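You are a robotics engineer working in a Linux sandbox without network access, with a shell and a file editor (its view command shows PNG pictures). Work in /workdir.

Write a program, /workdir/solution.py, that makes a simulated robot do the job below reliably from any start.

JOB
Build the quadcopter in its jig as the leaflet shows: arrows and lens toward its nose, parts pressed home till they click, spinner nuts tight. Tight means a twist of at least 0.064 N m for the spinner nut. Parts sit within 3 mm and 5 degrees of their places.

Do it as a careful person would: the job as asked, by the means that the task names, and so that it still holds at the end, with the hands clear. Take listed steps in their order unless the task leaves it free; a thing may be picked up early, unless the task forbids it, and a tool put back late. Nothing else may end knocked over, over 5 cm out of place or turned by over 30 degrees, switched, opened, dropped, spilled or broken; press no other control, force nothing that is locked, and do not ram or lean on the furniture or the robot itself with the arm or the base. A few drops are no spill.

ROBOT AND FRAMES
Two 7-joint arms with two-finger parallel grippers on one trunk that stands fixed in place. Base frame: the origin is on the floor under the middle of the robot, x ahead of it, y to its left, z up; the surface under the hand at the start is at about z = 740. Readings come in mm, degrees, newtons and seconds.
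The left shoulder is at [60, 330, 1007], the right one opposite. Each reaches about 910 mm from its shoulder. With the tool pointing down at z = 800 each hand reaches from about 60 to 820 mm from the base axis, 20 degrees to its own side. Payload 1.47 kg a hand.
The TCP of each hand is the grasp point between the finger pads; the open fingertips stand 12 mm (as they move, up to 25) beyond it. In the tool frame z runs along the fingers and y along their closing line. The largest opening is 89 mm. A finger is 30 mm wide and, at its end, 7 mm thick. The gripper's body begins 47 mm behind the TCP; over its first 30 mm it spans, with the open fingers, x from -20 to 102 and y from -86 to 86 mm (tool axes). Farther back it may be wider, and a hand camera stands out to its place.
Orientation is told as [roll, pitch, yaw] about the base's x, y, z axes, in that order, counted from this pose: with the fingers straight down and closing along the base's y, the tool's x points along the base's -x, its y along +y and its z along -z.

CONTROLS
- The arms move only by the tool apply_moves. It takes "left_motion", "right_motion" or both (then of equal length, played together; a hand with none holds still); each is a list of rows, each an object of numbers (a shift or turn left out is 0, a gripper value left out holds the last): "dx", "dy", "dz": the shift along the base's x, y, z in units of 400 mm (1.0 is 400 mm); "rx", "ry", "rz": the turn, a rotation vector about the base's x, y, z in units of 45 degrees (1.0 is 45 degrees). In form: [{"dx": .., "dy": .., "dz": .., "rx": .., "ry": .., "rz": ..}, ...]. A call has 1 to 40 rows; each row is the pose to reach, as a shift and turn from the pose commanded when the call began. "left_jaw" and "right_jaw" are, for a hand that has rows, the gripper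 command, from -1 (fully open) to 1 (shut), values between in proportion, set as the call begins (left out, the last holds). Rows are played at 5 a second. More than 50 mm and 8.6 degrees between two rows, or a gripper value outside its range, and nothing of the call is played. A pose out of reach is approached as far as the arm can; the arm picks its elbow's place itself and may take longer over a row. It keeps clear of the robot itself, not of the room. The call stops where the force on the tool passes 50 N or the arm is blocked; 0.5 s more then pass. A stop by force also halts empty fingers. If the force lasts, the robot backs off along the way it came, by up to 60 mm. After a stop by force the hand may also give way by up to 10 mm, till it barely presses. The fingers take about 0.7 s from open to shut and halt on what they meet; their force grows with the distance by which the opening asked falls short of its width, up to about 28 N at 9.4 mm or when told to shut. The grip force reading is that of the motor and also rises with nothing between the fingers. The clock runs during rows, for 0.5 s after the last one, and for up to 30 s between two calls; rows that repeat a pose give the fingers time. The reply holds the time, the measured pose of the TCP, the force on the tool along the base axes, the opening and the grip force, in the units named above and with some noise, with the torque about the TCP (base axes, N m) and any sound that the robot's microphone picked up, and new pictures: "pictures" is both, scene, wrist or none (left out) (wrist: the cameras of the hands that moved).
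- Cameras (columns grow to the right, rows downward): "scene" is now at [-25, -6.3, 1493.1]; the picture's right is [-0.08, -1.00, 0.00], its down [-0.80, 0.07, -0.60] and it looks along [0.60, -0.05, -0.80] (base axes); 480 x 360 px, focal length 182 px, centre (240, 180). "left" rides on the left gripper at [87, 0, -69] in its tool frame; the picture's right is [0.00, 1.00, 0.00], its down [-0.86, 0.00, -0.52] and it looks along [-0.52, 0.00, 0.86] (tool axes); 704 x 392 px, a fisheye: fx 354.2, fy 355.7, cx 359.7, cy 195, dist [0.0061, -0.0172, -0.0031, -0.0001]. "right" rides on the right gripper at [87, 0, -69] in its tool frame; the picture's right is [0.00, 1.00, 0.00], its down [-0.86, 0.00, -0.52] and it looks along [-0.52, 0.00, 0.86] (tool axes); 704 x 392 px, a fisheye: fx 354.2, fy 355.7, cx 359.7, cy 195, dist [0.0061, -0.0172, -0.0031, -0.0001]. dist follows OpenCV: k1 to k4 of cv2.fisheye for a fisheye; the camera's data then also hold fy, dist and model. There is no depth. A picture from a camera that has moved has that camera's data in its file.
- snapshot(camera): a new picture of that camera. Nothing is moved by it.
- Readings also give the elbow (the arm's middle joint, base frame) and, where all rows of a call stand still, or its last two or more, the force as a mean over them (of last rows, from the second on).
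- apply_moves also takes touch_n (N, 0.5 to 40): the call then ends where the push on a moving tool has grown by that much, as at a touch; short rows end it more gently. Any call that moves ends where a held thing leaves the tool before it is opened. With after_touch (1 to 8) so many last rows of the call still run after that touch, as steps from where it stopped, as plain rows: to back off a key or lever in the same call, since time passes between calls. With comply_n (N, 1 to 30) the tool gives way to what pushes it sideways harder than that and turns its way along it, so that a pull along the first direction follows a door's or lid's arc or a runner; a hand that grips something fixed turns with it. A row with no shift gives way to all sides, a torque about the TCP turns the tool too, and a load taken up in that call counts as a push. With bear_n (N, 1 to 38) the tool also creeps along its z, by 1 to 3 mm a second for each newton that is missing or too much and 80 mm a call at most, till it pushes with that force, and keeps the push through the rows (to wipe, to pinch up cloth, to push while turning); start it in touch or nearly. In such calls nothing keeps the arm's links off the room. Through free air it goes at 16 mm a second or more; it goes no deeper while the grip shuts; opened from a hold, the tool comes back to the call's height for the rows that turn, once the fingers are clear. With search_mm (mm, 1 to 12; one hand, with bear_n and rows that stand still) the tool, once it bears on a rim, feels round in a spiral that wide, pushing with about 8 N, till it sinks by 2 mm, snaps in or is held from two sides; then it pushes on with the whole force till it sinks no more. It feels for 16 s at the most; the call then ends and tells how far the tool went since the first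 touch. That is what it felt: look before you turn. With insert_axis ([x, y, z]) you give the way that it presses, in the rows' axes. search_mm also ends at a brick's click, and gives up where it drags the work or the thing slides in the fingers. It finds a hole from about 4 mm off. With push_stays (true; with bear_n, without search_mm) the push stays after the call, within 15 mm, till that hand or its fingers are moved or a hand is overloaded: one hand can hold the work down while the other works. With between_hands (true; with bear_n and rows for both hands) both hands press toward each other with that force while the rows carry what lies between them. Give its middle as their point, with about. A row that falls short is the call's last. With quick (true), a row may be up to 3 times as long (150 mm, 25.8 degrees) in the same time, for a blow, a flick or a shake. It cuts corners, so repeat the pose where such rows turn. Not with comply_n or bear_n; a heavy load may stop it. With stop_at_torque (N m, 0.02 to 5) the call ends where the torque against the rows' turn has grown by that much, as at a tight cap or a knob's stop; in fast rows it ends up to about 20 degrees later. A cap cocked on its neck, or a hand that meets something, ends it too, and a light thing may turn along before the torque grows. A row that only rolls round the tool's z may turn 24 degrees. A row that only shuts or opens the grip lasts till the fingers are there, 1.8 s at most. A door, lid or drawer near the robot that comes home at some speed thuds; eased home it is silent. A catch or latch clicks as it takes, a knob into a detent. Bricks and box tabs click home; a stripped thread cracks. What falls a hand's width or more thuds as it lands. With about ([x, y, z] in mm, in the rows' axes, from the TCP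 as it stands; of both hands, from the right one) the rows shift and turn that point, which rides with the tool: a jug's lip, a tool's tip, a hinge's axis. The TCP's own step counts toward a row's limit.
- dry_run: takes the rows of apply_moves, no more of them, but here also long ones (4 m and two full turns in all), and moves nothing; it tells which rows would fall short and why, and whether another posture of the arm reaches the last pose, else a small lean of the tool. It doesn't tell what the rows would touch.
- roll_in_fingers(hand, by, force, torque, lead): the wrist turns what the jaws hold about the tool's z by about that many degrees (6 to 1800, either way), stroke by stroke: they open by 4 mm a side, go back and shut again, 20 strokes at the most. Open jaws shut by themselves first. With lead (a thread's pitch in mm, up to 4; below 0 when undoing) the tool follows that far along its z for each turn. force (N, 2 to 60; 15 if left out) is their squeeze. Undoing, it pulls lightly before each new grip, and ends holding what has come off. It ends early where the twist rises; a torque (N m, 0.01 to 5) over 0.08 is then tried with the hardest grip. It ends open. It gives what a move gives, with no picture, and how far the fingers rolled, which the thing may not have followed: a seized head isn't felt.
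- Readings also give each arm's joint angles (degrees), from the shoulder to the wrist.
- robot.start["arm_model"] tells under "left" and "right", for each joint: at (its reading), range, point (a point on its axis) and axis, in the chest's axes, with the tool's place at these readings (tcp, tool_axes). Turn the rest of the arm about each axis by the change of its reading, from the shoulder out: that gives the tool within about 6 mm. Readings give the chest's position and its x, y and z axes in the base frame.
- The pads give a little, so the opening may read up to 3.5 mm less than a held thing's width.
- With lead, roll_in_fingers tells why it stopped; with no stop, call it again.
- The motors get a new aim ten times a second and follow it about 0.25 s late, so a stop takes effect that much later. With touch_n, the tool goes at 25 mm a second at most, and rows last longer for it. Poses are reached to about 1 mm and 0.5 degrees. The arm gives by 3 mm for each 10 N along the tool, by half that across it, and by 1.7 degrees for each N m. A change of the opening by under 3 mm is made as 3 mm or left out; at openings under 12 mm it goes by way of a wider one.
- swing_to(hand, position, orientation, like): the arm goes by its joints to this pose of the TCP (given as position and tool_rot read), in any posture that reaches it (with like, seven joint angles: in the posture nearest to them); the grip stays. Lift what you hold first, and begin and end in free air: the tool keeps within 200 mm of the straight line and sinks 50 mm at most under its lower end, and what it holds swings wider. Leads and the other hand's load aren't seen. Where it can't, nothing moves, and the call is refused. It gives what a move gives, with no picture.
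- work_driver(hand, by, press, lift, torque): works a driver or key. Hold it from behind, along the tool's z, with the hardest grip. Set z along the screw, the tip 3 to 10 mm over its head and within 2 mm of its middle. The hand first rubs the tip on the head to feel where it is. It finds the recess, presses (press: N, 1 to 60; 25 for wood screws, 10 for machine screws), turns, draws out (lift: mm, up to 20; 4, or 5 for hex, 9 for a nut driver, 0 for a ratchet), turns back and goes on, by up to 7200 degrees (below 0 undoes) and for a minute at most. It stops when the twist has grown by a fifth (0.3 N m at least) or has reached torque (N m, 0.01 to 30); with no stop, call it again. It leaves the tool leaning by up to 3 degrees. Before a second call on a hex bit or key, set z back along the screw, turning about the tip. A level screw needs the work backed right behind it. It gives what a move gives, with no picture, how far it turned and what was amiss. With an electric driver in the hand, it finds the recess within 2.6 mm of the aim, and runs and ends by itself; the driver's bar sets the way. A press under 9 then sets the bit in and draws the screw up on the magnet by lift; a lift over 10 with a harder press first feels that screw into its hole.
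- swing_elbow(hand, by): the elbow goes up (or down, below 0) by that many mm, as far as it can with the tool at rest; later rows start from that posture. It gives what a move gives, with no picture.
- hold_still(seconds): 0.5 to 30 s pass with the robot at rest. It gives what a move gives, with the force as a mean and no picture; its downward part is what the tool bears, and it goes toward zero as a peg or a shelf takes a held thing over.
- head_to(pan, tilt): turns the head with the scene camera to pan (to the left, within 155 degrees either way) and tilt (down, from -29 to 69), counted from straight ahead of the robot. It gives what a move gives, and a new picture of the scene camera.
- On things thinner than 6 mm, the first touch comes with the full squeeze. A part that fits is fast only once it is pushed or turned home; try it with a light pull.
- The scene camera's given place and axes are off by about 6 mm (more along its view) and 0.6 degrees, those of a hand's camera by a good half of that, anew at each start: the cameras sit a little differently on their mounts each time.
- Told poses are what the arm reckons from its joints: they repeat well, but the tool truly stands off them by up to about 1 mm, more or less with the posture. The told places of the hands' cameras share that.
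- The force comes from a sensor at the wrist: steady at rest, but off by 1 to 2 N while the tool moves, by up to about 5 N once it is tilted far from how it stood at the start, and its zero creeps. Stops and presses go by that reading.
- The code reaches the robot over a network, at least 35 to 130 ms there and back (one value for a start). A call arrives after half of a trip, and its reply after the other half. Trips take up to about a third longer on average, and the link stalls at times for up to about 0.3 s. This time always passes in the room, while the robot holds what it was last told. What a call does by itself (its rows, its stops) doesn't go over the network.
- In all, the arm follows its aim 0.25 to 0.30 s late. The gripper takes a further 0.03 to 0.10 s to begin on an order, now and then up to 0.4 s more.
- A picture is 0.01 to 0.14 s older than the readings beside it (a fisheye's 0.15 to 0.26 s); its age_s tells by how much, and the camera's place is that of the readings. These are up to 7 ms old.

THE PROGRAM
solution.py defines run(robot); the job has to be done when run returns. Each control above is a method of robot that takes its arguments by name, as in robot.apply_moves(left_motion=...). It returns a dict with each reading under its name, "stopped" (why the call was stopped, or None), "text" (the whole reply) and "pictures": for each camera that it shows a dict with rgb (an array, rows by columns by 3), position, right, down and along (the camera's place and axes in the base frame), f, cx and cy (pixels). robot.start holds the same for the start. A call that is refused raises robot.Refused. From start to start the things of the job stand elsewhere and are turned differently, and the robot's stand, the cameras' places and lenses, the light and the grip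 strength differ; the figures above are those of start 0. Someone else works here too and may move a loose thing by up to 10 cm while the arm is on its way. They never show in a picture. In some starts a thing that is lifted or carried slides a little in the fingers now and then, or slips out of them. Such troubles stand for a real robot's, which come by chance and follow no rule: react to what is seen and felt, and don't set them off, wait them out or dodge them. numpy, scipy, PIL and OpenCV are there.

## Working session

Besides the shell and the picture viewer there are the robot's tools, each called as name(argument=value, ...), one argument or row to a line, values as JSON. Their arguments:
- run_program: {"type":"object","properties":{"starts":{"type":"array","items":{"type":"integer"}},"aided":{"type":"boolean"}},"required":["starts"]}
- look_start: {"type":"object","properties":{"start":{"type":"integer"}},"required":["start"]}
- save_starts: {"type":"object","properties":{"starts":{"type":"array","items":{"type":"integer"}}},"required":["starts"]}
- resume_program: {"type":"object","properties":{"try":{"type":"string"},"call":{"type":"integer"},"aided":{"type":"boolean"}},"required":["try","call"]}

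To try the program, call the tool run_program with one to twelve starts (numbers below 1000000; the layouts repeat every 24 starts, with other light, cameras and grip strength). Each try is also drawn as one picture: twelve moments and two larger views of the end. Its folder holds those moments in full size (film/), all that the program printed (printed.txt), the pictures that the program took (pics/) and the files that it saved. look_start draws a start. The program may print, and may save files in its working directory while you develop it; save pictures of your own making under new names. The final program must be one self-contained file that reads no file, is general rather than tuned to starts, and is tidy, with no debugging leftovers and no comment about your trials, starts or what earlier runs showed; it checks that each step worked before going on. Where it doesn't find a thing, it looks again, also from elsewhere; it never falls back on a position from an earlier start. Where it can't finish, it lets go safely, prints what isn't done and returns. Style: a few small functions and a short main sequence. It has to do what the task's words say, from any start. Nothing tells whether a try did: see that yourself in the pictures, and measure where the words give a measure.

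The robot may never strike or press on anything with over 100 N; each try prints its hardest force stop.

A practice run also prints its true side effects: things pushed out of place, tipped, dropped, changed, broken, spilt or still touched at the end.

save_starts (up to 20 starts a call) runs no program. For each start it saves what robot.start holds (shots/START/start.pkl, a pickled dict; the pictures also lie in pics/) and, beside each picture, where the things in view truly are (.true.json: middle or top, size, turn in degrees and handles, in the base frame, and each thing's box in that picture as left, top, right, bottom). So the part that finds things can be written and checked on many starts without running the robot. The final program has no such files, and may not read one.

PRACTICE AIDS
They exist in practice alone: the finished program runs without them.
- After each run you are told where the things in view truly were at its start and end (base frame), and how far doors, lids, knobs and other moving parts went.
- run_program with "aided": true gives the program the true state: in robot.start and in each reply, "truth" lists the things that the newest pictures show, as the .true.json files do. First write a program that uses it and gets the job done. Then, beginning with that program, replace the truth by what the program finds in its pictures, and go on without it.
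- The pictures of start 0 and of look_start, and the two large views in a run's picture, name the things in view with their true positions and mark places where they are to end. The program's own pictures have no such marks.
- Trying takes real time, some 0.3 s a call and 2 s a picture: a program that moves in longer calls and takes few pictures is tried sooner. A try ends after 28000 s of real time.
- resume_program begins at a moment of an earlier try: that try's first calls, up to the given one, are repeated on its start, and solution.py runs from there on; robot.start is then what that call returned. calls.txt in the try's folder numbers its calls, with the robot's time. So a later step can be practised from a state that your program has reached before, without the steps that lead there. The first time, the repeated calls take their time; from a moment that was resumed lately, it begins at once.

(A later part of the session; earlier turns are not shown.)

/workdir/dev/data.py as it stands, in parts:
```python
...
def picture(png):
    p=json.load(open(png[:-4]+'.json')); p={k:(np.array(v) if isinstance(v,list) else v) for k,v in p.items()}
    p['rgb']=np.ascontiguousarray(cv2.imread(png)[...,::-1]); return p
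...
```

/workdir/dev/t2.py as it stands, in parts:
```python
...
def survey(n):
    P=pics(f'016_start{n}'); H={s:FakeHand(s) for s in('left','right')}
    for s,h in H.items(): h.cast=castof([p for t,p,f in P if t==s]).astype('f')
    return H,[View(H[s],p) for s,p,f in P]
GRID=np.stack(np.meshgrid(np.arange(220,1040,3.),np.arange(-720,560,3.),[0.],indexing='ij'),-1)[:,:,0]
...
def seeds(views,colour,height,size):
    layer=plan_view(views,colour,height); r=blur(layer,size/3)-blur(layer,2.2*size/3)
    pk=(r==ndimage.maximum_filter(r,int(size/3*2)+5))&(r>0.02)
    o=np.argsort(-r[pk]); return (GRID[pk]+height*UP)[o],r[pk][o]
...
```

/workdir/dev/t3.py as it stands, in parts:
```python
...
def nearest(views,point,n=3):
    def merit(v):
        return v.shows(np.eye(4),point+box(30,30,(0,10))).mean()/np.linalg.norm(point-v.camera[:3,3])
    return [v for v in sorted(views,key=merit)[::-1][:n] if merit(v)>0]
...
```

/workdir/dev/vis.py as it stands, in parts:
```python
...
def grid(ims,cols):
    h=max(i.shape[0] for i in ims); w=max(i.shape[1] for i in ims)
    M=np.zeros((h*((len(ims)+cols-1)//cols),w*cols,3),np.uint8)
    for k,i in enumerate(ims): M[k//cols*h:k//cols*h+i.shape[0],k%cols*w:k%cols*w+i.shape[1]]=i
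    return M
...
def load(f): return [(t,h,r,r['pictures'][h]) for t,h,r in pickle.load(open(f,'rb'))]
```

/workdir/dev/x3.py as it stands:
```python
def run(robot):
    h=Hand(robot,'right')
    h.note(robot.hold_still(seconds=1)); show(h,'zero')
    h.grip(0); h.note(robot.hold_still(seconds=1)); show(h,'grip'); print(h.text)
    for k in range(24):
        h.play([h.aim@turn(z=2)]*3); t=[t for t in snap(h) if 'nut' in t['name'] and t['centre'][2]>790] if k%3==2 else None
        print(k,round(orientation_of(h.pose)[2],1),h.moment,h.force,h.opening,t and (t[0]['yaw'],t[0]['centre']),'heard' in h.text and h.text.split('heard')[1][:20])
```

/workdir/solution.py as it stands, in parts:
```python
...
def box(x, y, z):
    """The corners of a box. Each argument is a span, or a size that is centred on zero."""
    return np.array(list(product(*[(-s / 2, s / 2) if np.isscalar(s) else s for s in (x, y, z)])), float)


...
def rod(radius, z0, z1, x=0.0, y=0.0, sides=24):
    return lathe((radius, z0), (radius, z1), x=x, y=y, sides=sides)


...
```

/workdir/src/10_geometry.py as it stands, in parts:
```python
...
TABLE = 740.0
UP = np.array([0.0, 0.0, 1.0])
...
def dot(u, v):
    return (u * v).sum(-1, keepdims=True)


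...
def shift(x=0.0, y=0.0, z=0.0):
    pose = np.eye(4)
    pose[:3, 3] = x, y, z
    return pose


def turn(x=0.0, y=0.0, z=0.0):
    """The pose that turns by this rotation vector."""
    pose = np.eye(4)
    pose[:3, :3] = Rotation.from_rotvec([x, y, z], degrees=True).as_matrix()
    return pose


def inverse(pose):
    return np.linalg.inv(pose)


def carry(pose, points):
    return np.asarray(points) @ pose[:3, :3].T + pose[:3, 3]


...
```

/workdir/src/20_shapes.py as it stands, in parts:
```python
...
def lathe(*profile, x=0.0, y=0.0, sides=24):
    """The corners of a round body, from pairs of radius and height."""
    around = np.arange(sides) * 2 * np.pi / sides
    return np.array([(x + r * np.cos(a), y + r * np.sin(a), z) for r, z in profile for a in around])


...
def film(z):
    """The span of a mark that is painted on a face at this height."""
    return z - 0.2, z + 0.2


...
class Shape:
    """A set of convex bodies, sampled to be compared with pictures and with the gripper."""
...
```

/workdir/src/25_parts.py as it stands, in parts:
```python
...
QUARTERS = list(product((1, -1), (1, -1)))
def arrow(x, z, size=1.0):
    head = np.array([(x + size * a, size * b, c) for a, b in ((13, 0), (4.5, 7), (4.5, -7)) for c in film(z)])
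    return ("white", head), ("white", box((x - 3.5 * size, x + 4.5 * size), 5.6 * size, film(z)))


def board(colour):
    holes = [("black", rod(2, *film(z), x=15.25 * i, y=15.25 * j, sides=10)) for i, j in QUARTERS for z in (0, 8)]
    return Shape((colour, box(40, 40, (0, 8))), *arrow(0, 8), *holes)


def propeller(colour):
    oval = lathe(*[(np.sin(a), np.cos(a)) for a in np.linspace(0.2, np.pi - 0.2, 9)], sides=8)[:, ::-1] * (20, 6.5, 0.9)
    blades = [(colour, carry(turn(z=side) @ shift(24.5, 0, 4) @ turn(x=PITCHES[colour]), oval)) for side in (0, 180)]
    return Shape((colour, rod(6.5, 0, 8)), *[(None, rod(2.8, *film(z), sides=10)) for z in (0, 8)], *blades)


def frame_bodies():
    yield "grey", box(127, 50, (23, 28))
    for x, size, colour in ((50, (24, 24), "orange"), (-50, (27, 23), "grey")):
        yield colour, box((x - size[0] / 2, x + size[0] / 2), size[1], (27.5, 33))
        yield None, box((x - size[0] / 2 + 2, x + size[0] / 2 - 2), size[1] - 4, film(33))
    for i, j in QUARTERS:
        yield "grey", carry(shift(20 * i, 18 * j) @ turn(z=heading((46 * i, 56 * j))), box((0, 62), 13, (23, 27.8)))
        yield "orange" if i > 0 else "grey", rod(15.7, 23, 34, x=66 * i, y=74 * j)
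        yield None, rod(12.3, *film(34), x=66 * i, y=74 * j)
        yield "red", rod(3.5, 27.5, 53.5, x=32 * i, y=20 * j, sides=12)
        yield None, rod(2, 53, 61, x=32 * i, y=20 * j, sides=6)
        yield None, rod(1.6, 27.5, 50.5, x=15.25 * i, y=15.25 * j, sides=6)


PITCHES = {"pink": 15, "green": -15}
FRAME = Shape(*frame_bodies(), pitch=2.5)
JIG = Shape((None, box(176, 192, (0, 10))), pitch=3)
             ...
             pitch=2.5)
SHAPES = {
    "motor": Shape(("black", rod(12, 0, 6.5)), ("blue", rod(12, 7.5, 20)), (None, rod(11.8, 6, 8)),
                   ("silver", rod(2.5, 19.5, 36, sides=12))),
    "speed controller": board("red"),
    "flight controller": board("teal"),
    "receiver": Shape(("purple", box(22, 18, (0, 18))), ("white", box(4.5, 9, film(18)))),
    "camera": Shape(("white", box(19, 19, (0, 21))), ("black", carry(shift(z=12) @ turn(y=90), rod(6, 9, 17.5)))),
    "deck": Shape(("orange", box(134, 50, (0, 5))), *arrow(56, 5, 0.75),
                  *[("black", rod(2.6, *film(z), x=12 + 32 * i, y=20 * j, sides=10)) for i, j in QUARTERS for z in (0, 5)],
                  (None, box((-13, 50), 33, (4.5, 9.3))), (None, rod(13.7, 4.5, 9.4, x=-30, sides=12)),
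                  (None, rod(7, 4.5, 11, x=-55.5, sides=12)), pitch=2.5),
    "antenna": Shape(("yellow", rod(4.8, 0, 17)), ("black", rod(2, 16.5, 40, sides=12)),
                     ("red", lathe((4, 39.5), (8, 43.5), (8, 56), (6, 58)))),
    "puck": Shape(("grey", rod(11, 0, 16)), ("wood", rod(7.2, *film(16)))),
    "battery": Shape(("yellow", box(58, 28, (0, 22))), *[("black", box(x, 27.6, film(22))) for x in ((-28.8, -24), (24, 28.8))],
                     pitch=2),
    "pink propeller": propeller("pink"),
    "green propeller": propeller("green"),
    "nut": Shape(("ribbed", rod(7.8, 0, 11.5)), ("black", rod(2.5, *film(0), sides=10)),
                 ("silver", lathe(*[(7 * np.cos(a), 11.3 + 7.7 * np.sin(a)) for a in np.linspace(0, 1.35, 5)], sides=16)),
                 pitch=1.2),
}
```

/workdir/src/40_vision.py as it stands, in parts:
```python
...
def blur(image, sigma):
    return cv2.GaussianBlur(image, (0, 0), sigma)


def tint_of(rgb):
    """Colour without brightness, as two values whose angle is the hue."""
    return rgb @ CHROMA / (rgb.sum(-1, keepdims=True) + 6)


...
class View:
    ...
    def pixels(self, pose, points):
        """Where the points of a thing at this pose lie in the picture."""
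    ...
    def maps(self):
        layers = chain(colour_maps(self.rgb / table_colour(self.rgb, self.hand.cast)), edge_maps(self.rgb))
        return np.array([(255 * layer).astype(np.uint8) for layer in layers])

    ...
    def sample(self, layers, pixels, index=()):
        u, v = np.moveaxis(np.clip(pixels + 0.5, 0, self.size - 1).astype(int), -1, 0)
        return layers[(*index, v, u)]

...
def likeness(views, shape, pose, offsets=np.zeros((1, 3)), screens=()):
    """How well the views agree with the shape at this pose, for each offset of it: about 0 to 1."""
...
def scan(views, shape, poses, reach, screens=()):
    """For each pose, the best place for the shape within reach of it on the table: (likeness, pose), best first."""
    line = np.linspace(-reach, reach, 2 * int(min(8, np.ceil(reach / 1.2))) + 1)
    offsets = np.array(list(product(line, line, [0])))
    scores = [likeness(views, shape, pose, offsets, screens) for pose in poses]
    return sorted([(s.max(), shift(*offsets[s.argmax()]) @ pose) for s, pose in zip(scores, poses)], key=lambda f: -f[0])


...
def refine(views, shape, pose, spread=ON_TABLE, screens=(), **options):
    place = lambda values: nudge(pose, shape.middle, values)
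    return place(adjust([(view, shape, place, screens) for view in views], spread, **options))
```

```bash
cd /workdir; python - <<'E'
s=open('src/25_parts.py').read()
a=s.index('def board(colour)'); b=s.index('def frame_bodies')
s=s[:a]+'''def board(colour):
    holes = [("black", rod(2.1, *film(z), x=15.25 * i, y=15.25 * j, sides=10)) for i, j in QUARTERS for z in (0, 8)]
    return Shape((colour, box(39.7, 39.7, (0, 8))), *arrow(0.4, 8), *holes)


def propeller(colour, pitch):
    oval = lathe(*[(np.sin(a), np.cos(a)) for a in np.linspace(0.2, np.pi - 0.2, 9)], sides=8)[:, ::-1] * (21, 6.8, 0.9)
    blades = [(colour, carry(turn(z=side) @ shift(24.2, 0, 4) @ turn(x=pitch), oval)) for side in (0, 180)]
    return Shape((colour, rod(6.5, 0, 8)), *[(None, rod(2.8, *film(z), sides=10)) for z in (0, 8)], *blades)


'''+s[b:]
a=s.index('PITCHES = {'); b=s.index('FRAME = Shape')
s=s[:a]+s[b:]
a=s.index('SHAPES = {')
s=s[:a]+'''SHAPES = {
    "motor": Shape(("black", rod(11.7, 0, 6.7)), ("blue", rod(11.9, 7.5, 18.1)), (None, rod(11.2, 6, 20)),
                   ("silver", rod(2.3, 19.5, 36, sides=12))),
    "speed controller": board("red"),
    "flight controller": board("teal"),
    "receiver": Shape(("purple", box(21.6, 17.5, (0, 17.8))), ("white", box(4.5, 9, film(17.8)))),
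    "camera": Shape(("white", box(18.8, 18.8, (0, 20.8))), ("black", carry(shift(z=12.5) @ turn(y=90), rod(6, 9, 17.5)))),
    "deck": Shape(("orange", box(134, 50, (0, 5))), *arrow(56, 5, 0.75),
                  *[("black", rod(2.6, *film(z), x=12 + 32 * i, y=20 * j, sides=10)) for i, j in QUARTERS for z in (0, 5)],
                  (None, box((-13, 50), 33, (4.5, 9.3))), (None, rod(13.7, 4.5, 9.4, x=-30, sides=12)),
                  (None, rod(7, 4.5, 11, x=-55.5, sides=12)), pitch=2.5),
    "antenna": Shape(("yellow", rod(4.9, 0, 15.8)), ("black", rod(2, 15.5, 41, sides=12)),
                     ("red", lathe((2.8, 40), (8, 44), (8, 56), (6, 58)))),
    "puck": Shape(("grey", rod(11, 0, 15.7)), ("wood", rod(7.2, *film(15.7)))),
    "battery": Shape(("yellow", box(57.5, 27.6, (0, 21.6))),
                     *[("black", box(x, 27.2, film(21.6))) for x in ((-28.5, -23.4), (23.4, 28.5))], pitch=2),
    "pink propeller": propeller("pink", -15),
    "green propeller": propeller("green", 15),
    "nut": Shape(("ribbed", rod(7.8, 0, 11.5)), ("black", rod(2.5, *film(0), sides=10)),
                 ("silver", lathe(*[(7 * np.cos(a), 11.3 + 7.7 * np.sin(a)) for a in np.linspace(0, 1.35, 5)], sides=16)),
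                 pitch=1.2),
}
'''
open('src/25_parts.py','w').write(s)
E
cat > dev/t8.py <<'E'
import sys; A=sys.argv[1:]; sys.argv=sys.argv[:1]
exec(open('/workdir/dev/t3.py').read()); verbose=False
I=np.eye(4); LY=turn(y=90)
K={ # colour, mark, size, count, rests, turns
'deck':('orange',(0,0,5),20,1,[(I,10)],360),'battery':('yellow',(0,0,11),12,1,[(I,0)],180),'speed controller':('red',(0,0,4),14,1,[(I,0)],360),'flight controller':('teal',(0,0,4),14,1,[(I,0)],360),
'receiver':('purple',(0,0,9),8,1,[(I,0)],180),'antenna':('red',(0,0,50),6,1,[(turn(y=86),0)],360),'motor':('blue',(0,0,13),7,4,[(LY,0)],360),
'pink propeller':('pink',(0,0,4),12,2,[(I,6),(I,16),(turn(x=90),6)],180),'green propeller':('green',(0,0,4),12,2,[(I,6),(I,16),(turn(x=90),6)],180),
'camera':('white',(0,0,10),7,1,[(I,0)],360),'puck':('grey',(0,0,8),8,1,[(I,0)],15),'nut':('silver',(0,0,8),6,4,[(LY,0)],360)}
def rest(kind,R,z,mark):
    sh=SHAPES[kind]; c=carry(R,sh.corners); m=carry(R,mark); return shift(-m[0],-m[1],TABLE+z-c[:,2].min())@R
def truths(n):
    T=json.load(open(f'/workdir/shots/{n}/pics/000_scene.true.json'))['things']; return T
if __name__=='x' and A:
  for n in map(int,A):
    H,V=survey(n); fr,M=pickle.load(open(f'dev/cal_{n}.pkl','rb')); t=time.time()
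    for s in H: H[s].mount=M[s]
    T=truths(n); line=f'{n}:'
    for kind,(col,mark,size,count,rests,turns) in K.items():
        sh=SHAPES[kind]; S,R=seeds(V,col,TABLE+12,size); F=[]
        for rank,(p,r) in enumerate(list(zip(S,R))[:count+(5 if col not in('white','grey','silver') else 25)]):
            loc=carry(inverse(fr),p)
            if abs(loc[0])<85 and abs(loc[1])<92: continue
            if r<0.2*R[0]: continue
            vs=nearest(V,p,3)
            s,q=scan(vs,sh,[shift(p[0],p[1])@turn(z=a)@rest(kind,Rr,z,mark) for Rr,z in rests for a in range(0,turns,15)],20 if 'prop' in kind else 6)[0]
            q=refine(vs,sh,q,reaches=(3,2,1)); s=likeness(vs,sh,q)[0]; c=carry(q,sh.middle)
            tt=[t for t in T if kind in t['name']]; ok=min([np.linalg.norm(np.array(t['centre'])-c) for t in tt],default=-1)
            if not any(np.linalg.norm(c-f[3])<10 for f in F): F.append((s,rank,ok,c))
        F.sort(key=lambda f:-f[0])
        line+=f' {kind[:4]} '+','.join(f"{int(s*100)}{'?' if ok<0 else '' if ok<4 else '~' if ok<9 else 'x'}"+(f'#{rank}' if rank>count+3 and k<count else '') for k,(s,rank,ok,c) in enumerate(F[:count+1]))
    print(line,round(time.time()-t))
E
python dev/t8.py 0 1 2 3 4 5 > /tmp/a.txt & python dev/t8.py 6 7 8 9 10 11 > /tmp/b.txt; wait; cat /tmp/a.txt /tmp/b.txt
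```

```text
0: deck 59? batt 53?,14? spee 57,15x flig 53,36x rece 63,48x ante 63?,27? moto 62,62,60,45,35x pink 70,61 gree 72,72,15x came 47x#6,46x puck 45?#9,40? nut 61x#20,56x#8,55,54x#11,54x 18
1: deck 38?,28? batt 43?,18? spee 46,14x flig 47,32x rece 57,44x ante 64?,28? moto 62,60,58,53,35x pink 70,68 gree 72,56,24x came 52x#7,50 puck 47?#13,32? nut 57x#21,56x,54x#12,54x#14,54x 17
2: deck 41? batt 65?,12? spee 59,15x flig 56,25x rece 66,45x ante 63?,31? moto 69,59,56,56,31x pink 73,70 gree 72,68,16x came 62,48x puck 47?#12,41? nut 58x,57x#18,55x#15,55x#11,53~ 18
3: deck 39? batt 63?,17? spee 56,12x flig 57,31x rece 69,47x ante 69?,30? moto 64,60,59,57,31x pink 74,65,21x gree 72,19x,17x came 48,45x puck 47?#6,40? nut 55x,53x#12,52,52x#22,51 18
4: deck 45? batt 66?,14? spee 55,22x flig 52,30x rece 62,45x ante 63?,27? moto 63,58,57,56,32x pink 74,72 gree 56~,14x,13x came 47,45x puck 48?#12,39? nut 58,57x#9,55x#13,54x#19,54x 20
5: deck 37? batt 66?,14? spee 57,41x flig 49,29x rece 65,51x ante 56?,34? moto 58,55,53,50~,30x pink 74,73,16x gree 72,62~,14x came 48,44x puck 46?#17,33? nut 55x#19,54x#24,51x,51,51x 21
6: deck 64 batt 52?,17? spee 56,17x flig 59 rece 67,52x ante 65?,30? moto 66,62x,60,55,30x pink 76,75 gree 76,72x,71 came 54,46x puck 46?#11,39? nut 59x#15,54,53x,53,52x 18
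7: deck 42?,9? batt 67?,18? spee 57,17x flig 54 rece 67,40x ante 60?,30? moto 63,63,54,52,28x pink 75,75,18x gree 69,63,18x came 50,38x puck 46?#11,36? nut 58x#15,58x#9,54,53x#13,53x 17
8: deck 40? batt 36?,19? spee 57,13x flig 54,32x rece 69,39x ante 54?,29? moto 58,58,53,52,32x pink 74,56,26x gree 61,22x,16x came 51,42x puck 45?#10,38? nut 56x#15,55x#22,55x#16,52x#25,52 18
9: deck 62? batt 42?,18? spee 58,13x flig 55,37x rece 66,49x ante 67?,31? moto 54,53,53,49,33x pink 73,73,24x gree 72,55,17x came 48,42x puck 44?#13,34? nut 61x,56x,55x#20,54x,51x 21
10: deck 62? batt 54?,17? spee 58,16x flig 57,37x rece 69,49x ante 64?,32? moto 61,58,57,54,32x pink 72,71,26x gree 74,74,18x came 50,42x puck 43?#19,32? nut 56x#11,55x,55x,54x#10,54x 20
11: deck 49? batt 52?,17? spee 58,16x flig 55,37x rece 65,47x ante 65?,32? moto 63,56,54,54,32x pink 70,62,25x gree 76,70x,63 came 56,47x puck 45?#14,36? nut 62x,59,58x#13,56,55x 20
```

```bash
cd /workdir; rm -f v/a.png; cat > dev/t9.py <<'E'
import sys; A=sys.argv[1:]; sys.argv=sys.argv[:1]
exec(open('/workdir/dev/t3.py').read()); verbose=False
def bare(v):
    tint=tint_of(blur(v.rgb,1.2)/v.hand.cast); cool=-(tint@np.float32([0.8,0.6]))
    plain=(dot(tint,tint)[...,0]<0.09**2)&(cool<0.035)&(v.maps[EDGE_MAPS:].max(0)<110)&v.clear
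    core=cv2.erode(plain.astype('u1'),cv2.getStructuringElement(cv2.MORPH_ELLIPSE,(9,9)))
    n,labels,stats,_=cv2.connectedComponentsWithStats(core)
    keep=(stats[:,4]>6000); keep[0]=False
    return cv2.dilate(keep[labels].astype('u1'),cv2.getStructuringElement(cv2.MORPH_ELLIPSE,(11,11)))>0
G=GRID[::2,::2]
def carve(V):
    B=[bare(v) for v in V]; Hh=np.zeros(G.shape[:2]); alive=np.ones(G.shape[:2],bool)
    for z in range(5,280,10):
        P=G+(TABLE+z)*UP; alive&=~np.any([v.sample(b,v.pixels(np.eye(4),P)) for v,b in zip(V,B)],0); Hh[alive]=z+5
    return Hh,B
if __name__=='x' and A:
  ims=[]
  for n in map(int,A):
    H,V=survey(n); fr,M=pickle.load(open(f'dev/cal_{n}.pkl','rb')); t=time.time()
    for s in H: H[s].mount=M[s]
    Hh,B=carve(V)
    im=cv2.applyColorMap(np.clip(Hh[::-1,::-1]*1.5,0,255).astype('u1'),cv2.COLORMAP_TURBO); ims.append(lab(cv2.resize(im,None,fx=2,fy=2,interpolation=0),str(n)))
    if len(A)<4:
      for k in(2,5): ims.append(cv2.resize(np.ascontiguousarray(V[k].picture['rgb'][...,::-1]*np.where(B[k],.3,1)[...,None]).astype('u1'),None,fx=.6,fy=.6))
  cv2.imwrite('v/a.png',grid(ims,3))
E
python dev/t9.py 0 1 2 3 4 5 6 7 8 9 10 11
```

```text
(no output)
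```

View /workdir/v/a.png

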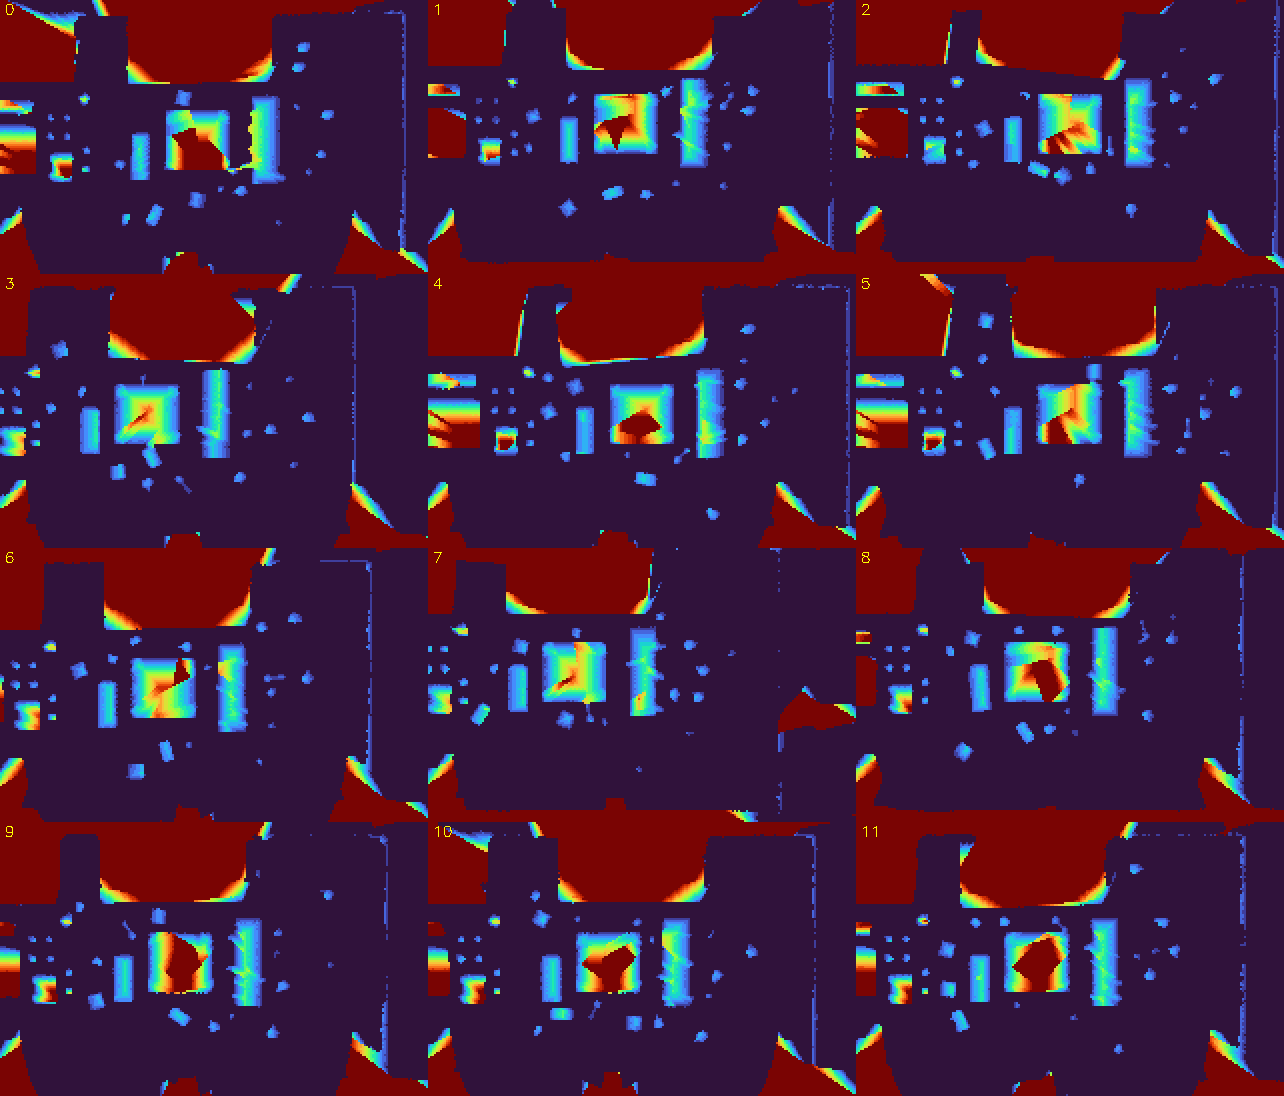

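```bash
cd /workdir; python - <<'E'
import pickle
s=pickle.load(open('shots/0/start.pkl','rb'))
for side in ('left','right'):
    m=s['arm_model'][side]
    print(side,[ (j['range']) for j in (m['joints'] if 'joints' in m else m)] if not isinstance(m,dict) or 'joints' in m else m.keys())
print(s.keys())
E
grep -n "bear\|search\|feel\|press(" dev/x2.py dev/x3.py | cut -c1-260 | head -20
```

```text
left dict_keys(['at', 'range', 'point', 'axis', 'slides', 'tcp', 'tool_axes'])
right dict_keys(['at', 'range', 'point', 'axis', 'slides', 'tcp', 'tool_axes'])
dict_keys(['stopped', 'text', 'clock', 'left_position', 'left_tool_rot', 'left_ft_force', 'left_moment', 'left_grip_width', 'left_finger_force', 'left_joint angles', 'left_elbow', 'right_position', 'right_tool_rot', 'right_ft_force', 'right_moment', 'right_grip_width', 'right_finger_force', 'right_joint angles', 'right_elbow', 'chest position', 'chest axes', 'head pan, tilt', 'pictures', 'arm_model'])
dev/x2.py:15:        Q=prop((710,-235),shift(420,-330,740)@turn(z=90)); trav(h,raised(Q,5)); h.feel(raised(Q,-2)); h.grip(25)
dev/x2.py:18:        trav(h,raised(Q,35),rest=2); snap(h,'hover'); h.settle(raised(Q,19)); h.feel(raised(Q,-2)); show(h,'touch'); print('   want',Q[:3,3])
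dev/x2.py:20:            press(h,f,comply_n=2,insert_axis=[0,0,-1])
dev/x2.py:22:        press(h,1,comply_n=1,insert_axis=[0,0,-1])
dev/x2.py:29:        trav(h,raised(Q,30),rest=2); snap(h,'hover'); h.settle(raised(Q,11)); h.feel(raised(Q,-2)); show(h,'touch'); print('   want',Q[:3,3])
```

```bash
cd /workdir; python - <<'E'
import pickle,numpy as np
s=pickle.load(open('shots/0/start.pkl','rb'))
for side in ('left','right'): print(side,np.array(s['arm_model'][side]['range']).tolist())
E
cat dev/x3.py | cut -c1-300; sed -n 1,12p dev/x2.py | cut -c1-300;  sed -n 23,40p dev/x2.py | cut -c1-300
```

```text
left [[-175.0, 175.0], [-116.0, 118.0], [-175.0, 175.0], [-3.0, 181.0], [-175.0, 175.0], [-95.0, 178.0], [-175.0, 175.0]]
right [[-175.0, 175.0], [-116.0, 118.0], [-175.0, 175.0], [-3.0, 181.0], [-175.0, 175.0], [-95.0, 178.0], [-175.0, 175.0]]
def run(robot):
    h=Hand(robot,'right')
    h.note(robot.hold_still(seconds=1)); show(h,'zero')
    h.grip(0); h.note(robot.hold_still(seconds=1)); show(h,'grip'); print(h.text)
    for k in range(24):
        h.play([h.aim@turn(z=2)]*3); t=[t for t in snap(h) if 'nut' in t['name'] and t['centre'][2]>790] if k%3==2 else None
        print(k,round(orientation_of(h.pose)[2],1),h.moment,h.force,h.opening,t and (t[0]['yaw'],t[0]['centre']),'heard' in h.text and h.text.split('heard')[1][:20])
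def run(robot):
    L,R=Hand(robot,'left'),Hand(robot,'right'); J=shift(664.7,-30.4,740)@turn(z=180)
    h=R
    if robot.start['clock']>400:
        for k in range(6):
            r=robot.roll_in_fingers(hand='right',by=360,force=15,torque=0.07,lead=1.0); h.note(r); show(h,'roll'); truth(h,'nut',np.array((599,-104)))
        pickle.dump(LOG,open('log.pkl','wb')); return
    trav(L,overhead(520,330,330))
    def prop(near,dest,w=7):
        trav(h,overhead(near[0],near[1],260),rest=2); t=truth(h,'pink',np.array(near))
        P=shift(*t['centre'][:2],t['centre'][2]-4)@turn(z=t['yaw'])
        G=[top(0,0.8,y,0,13) for y in (0,180)]; g=G[best(h,[(P@g,) for g in G])]
        h.grip(21); show(h,'open'); h.move(raised(h.aim,60),rest=2); show(h,'up'); truth(h,'pink',Q[:2,3])
    retry(b,h)
    def c():
        trav(h,overhead(400,-220,260,tilt=10),rest=2); t=truth(h,'nut',np.array((380,-220)))
        g=top(0,3,0,0,16); pick(h,shift(*t['centre'][:2],740)@turn(z=60)@g,16)
        Q=J@shift(66,74,56)@turn(z=180)@g
        trav(h,raised(Q,30),rest=2); snap(h,'hover'); h.settle(raised(Q,11)); h.feel(raised(Q,-2)); show(h,'touch'); print('   want',Q[:3,3])
    retry(c,h)
    pickle.dump(LOG,open('log.pkl','wb'))
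```

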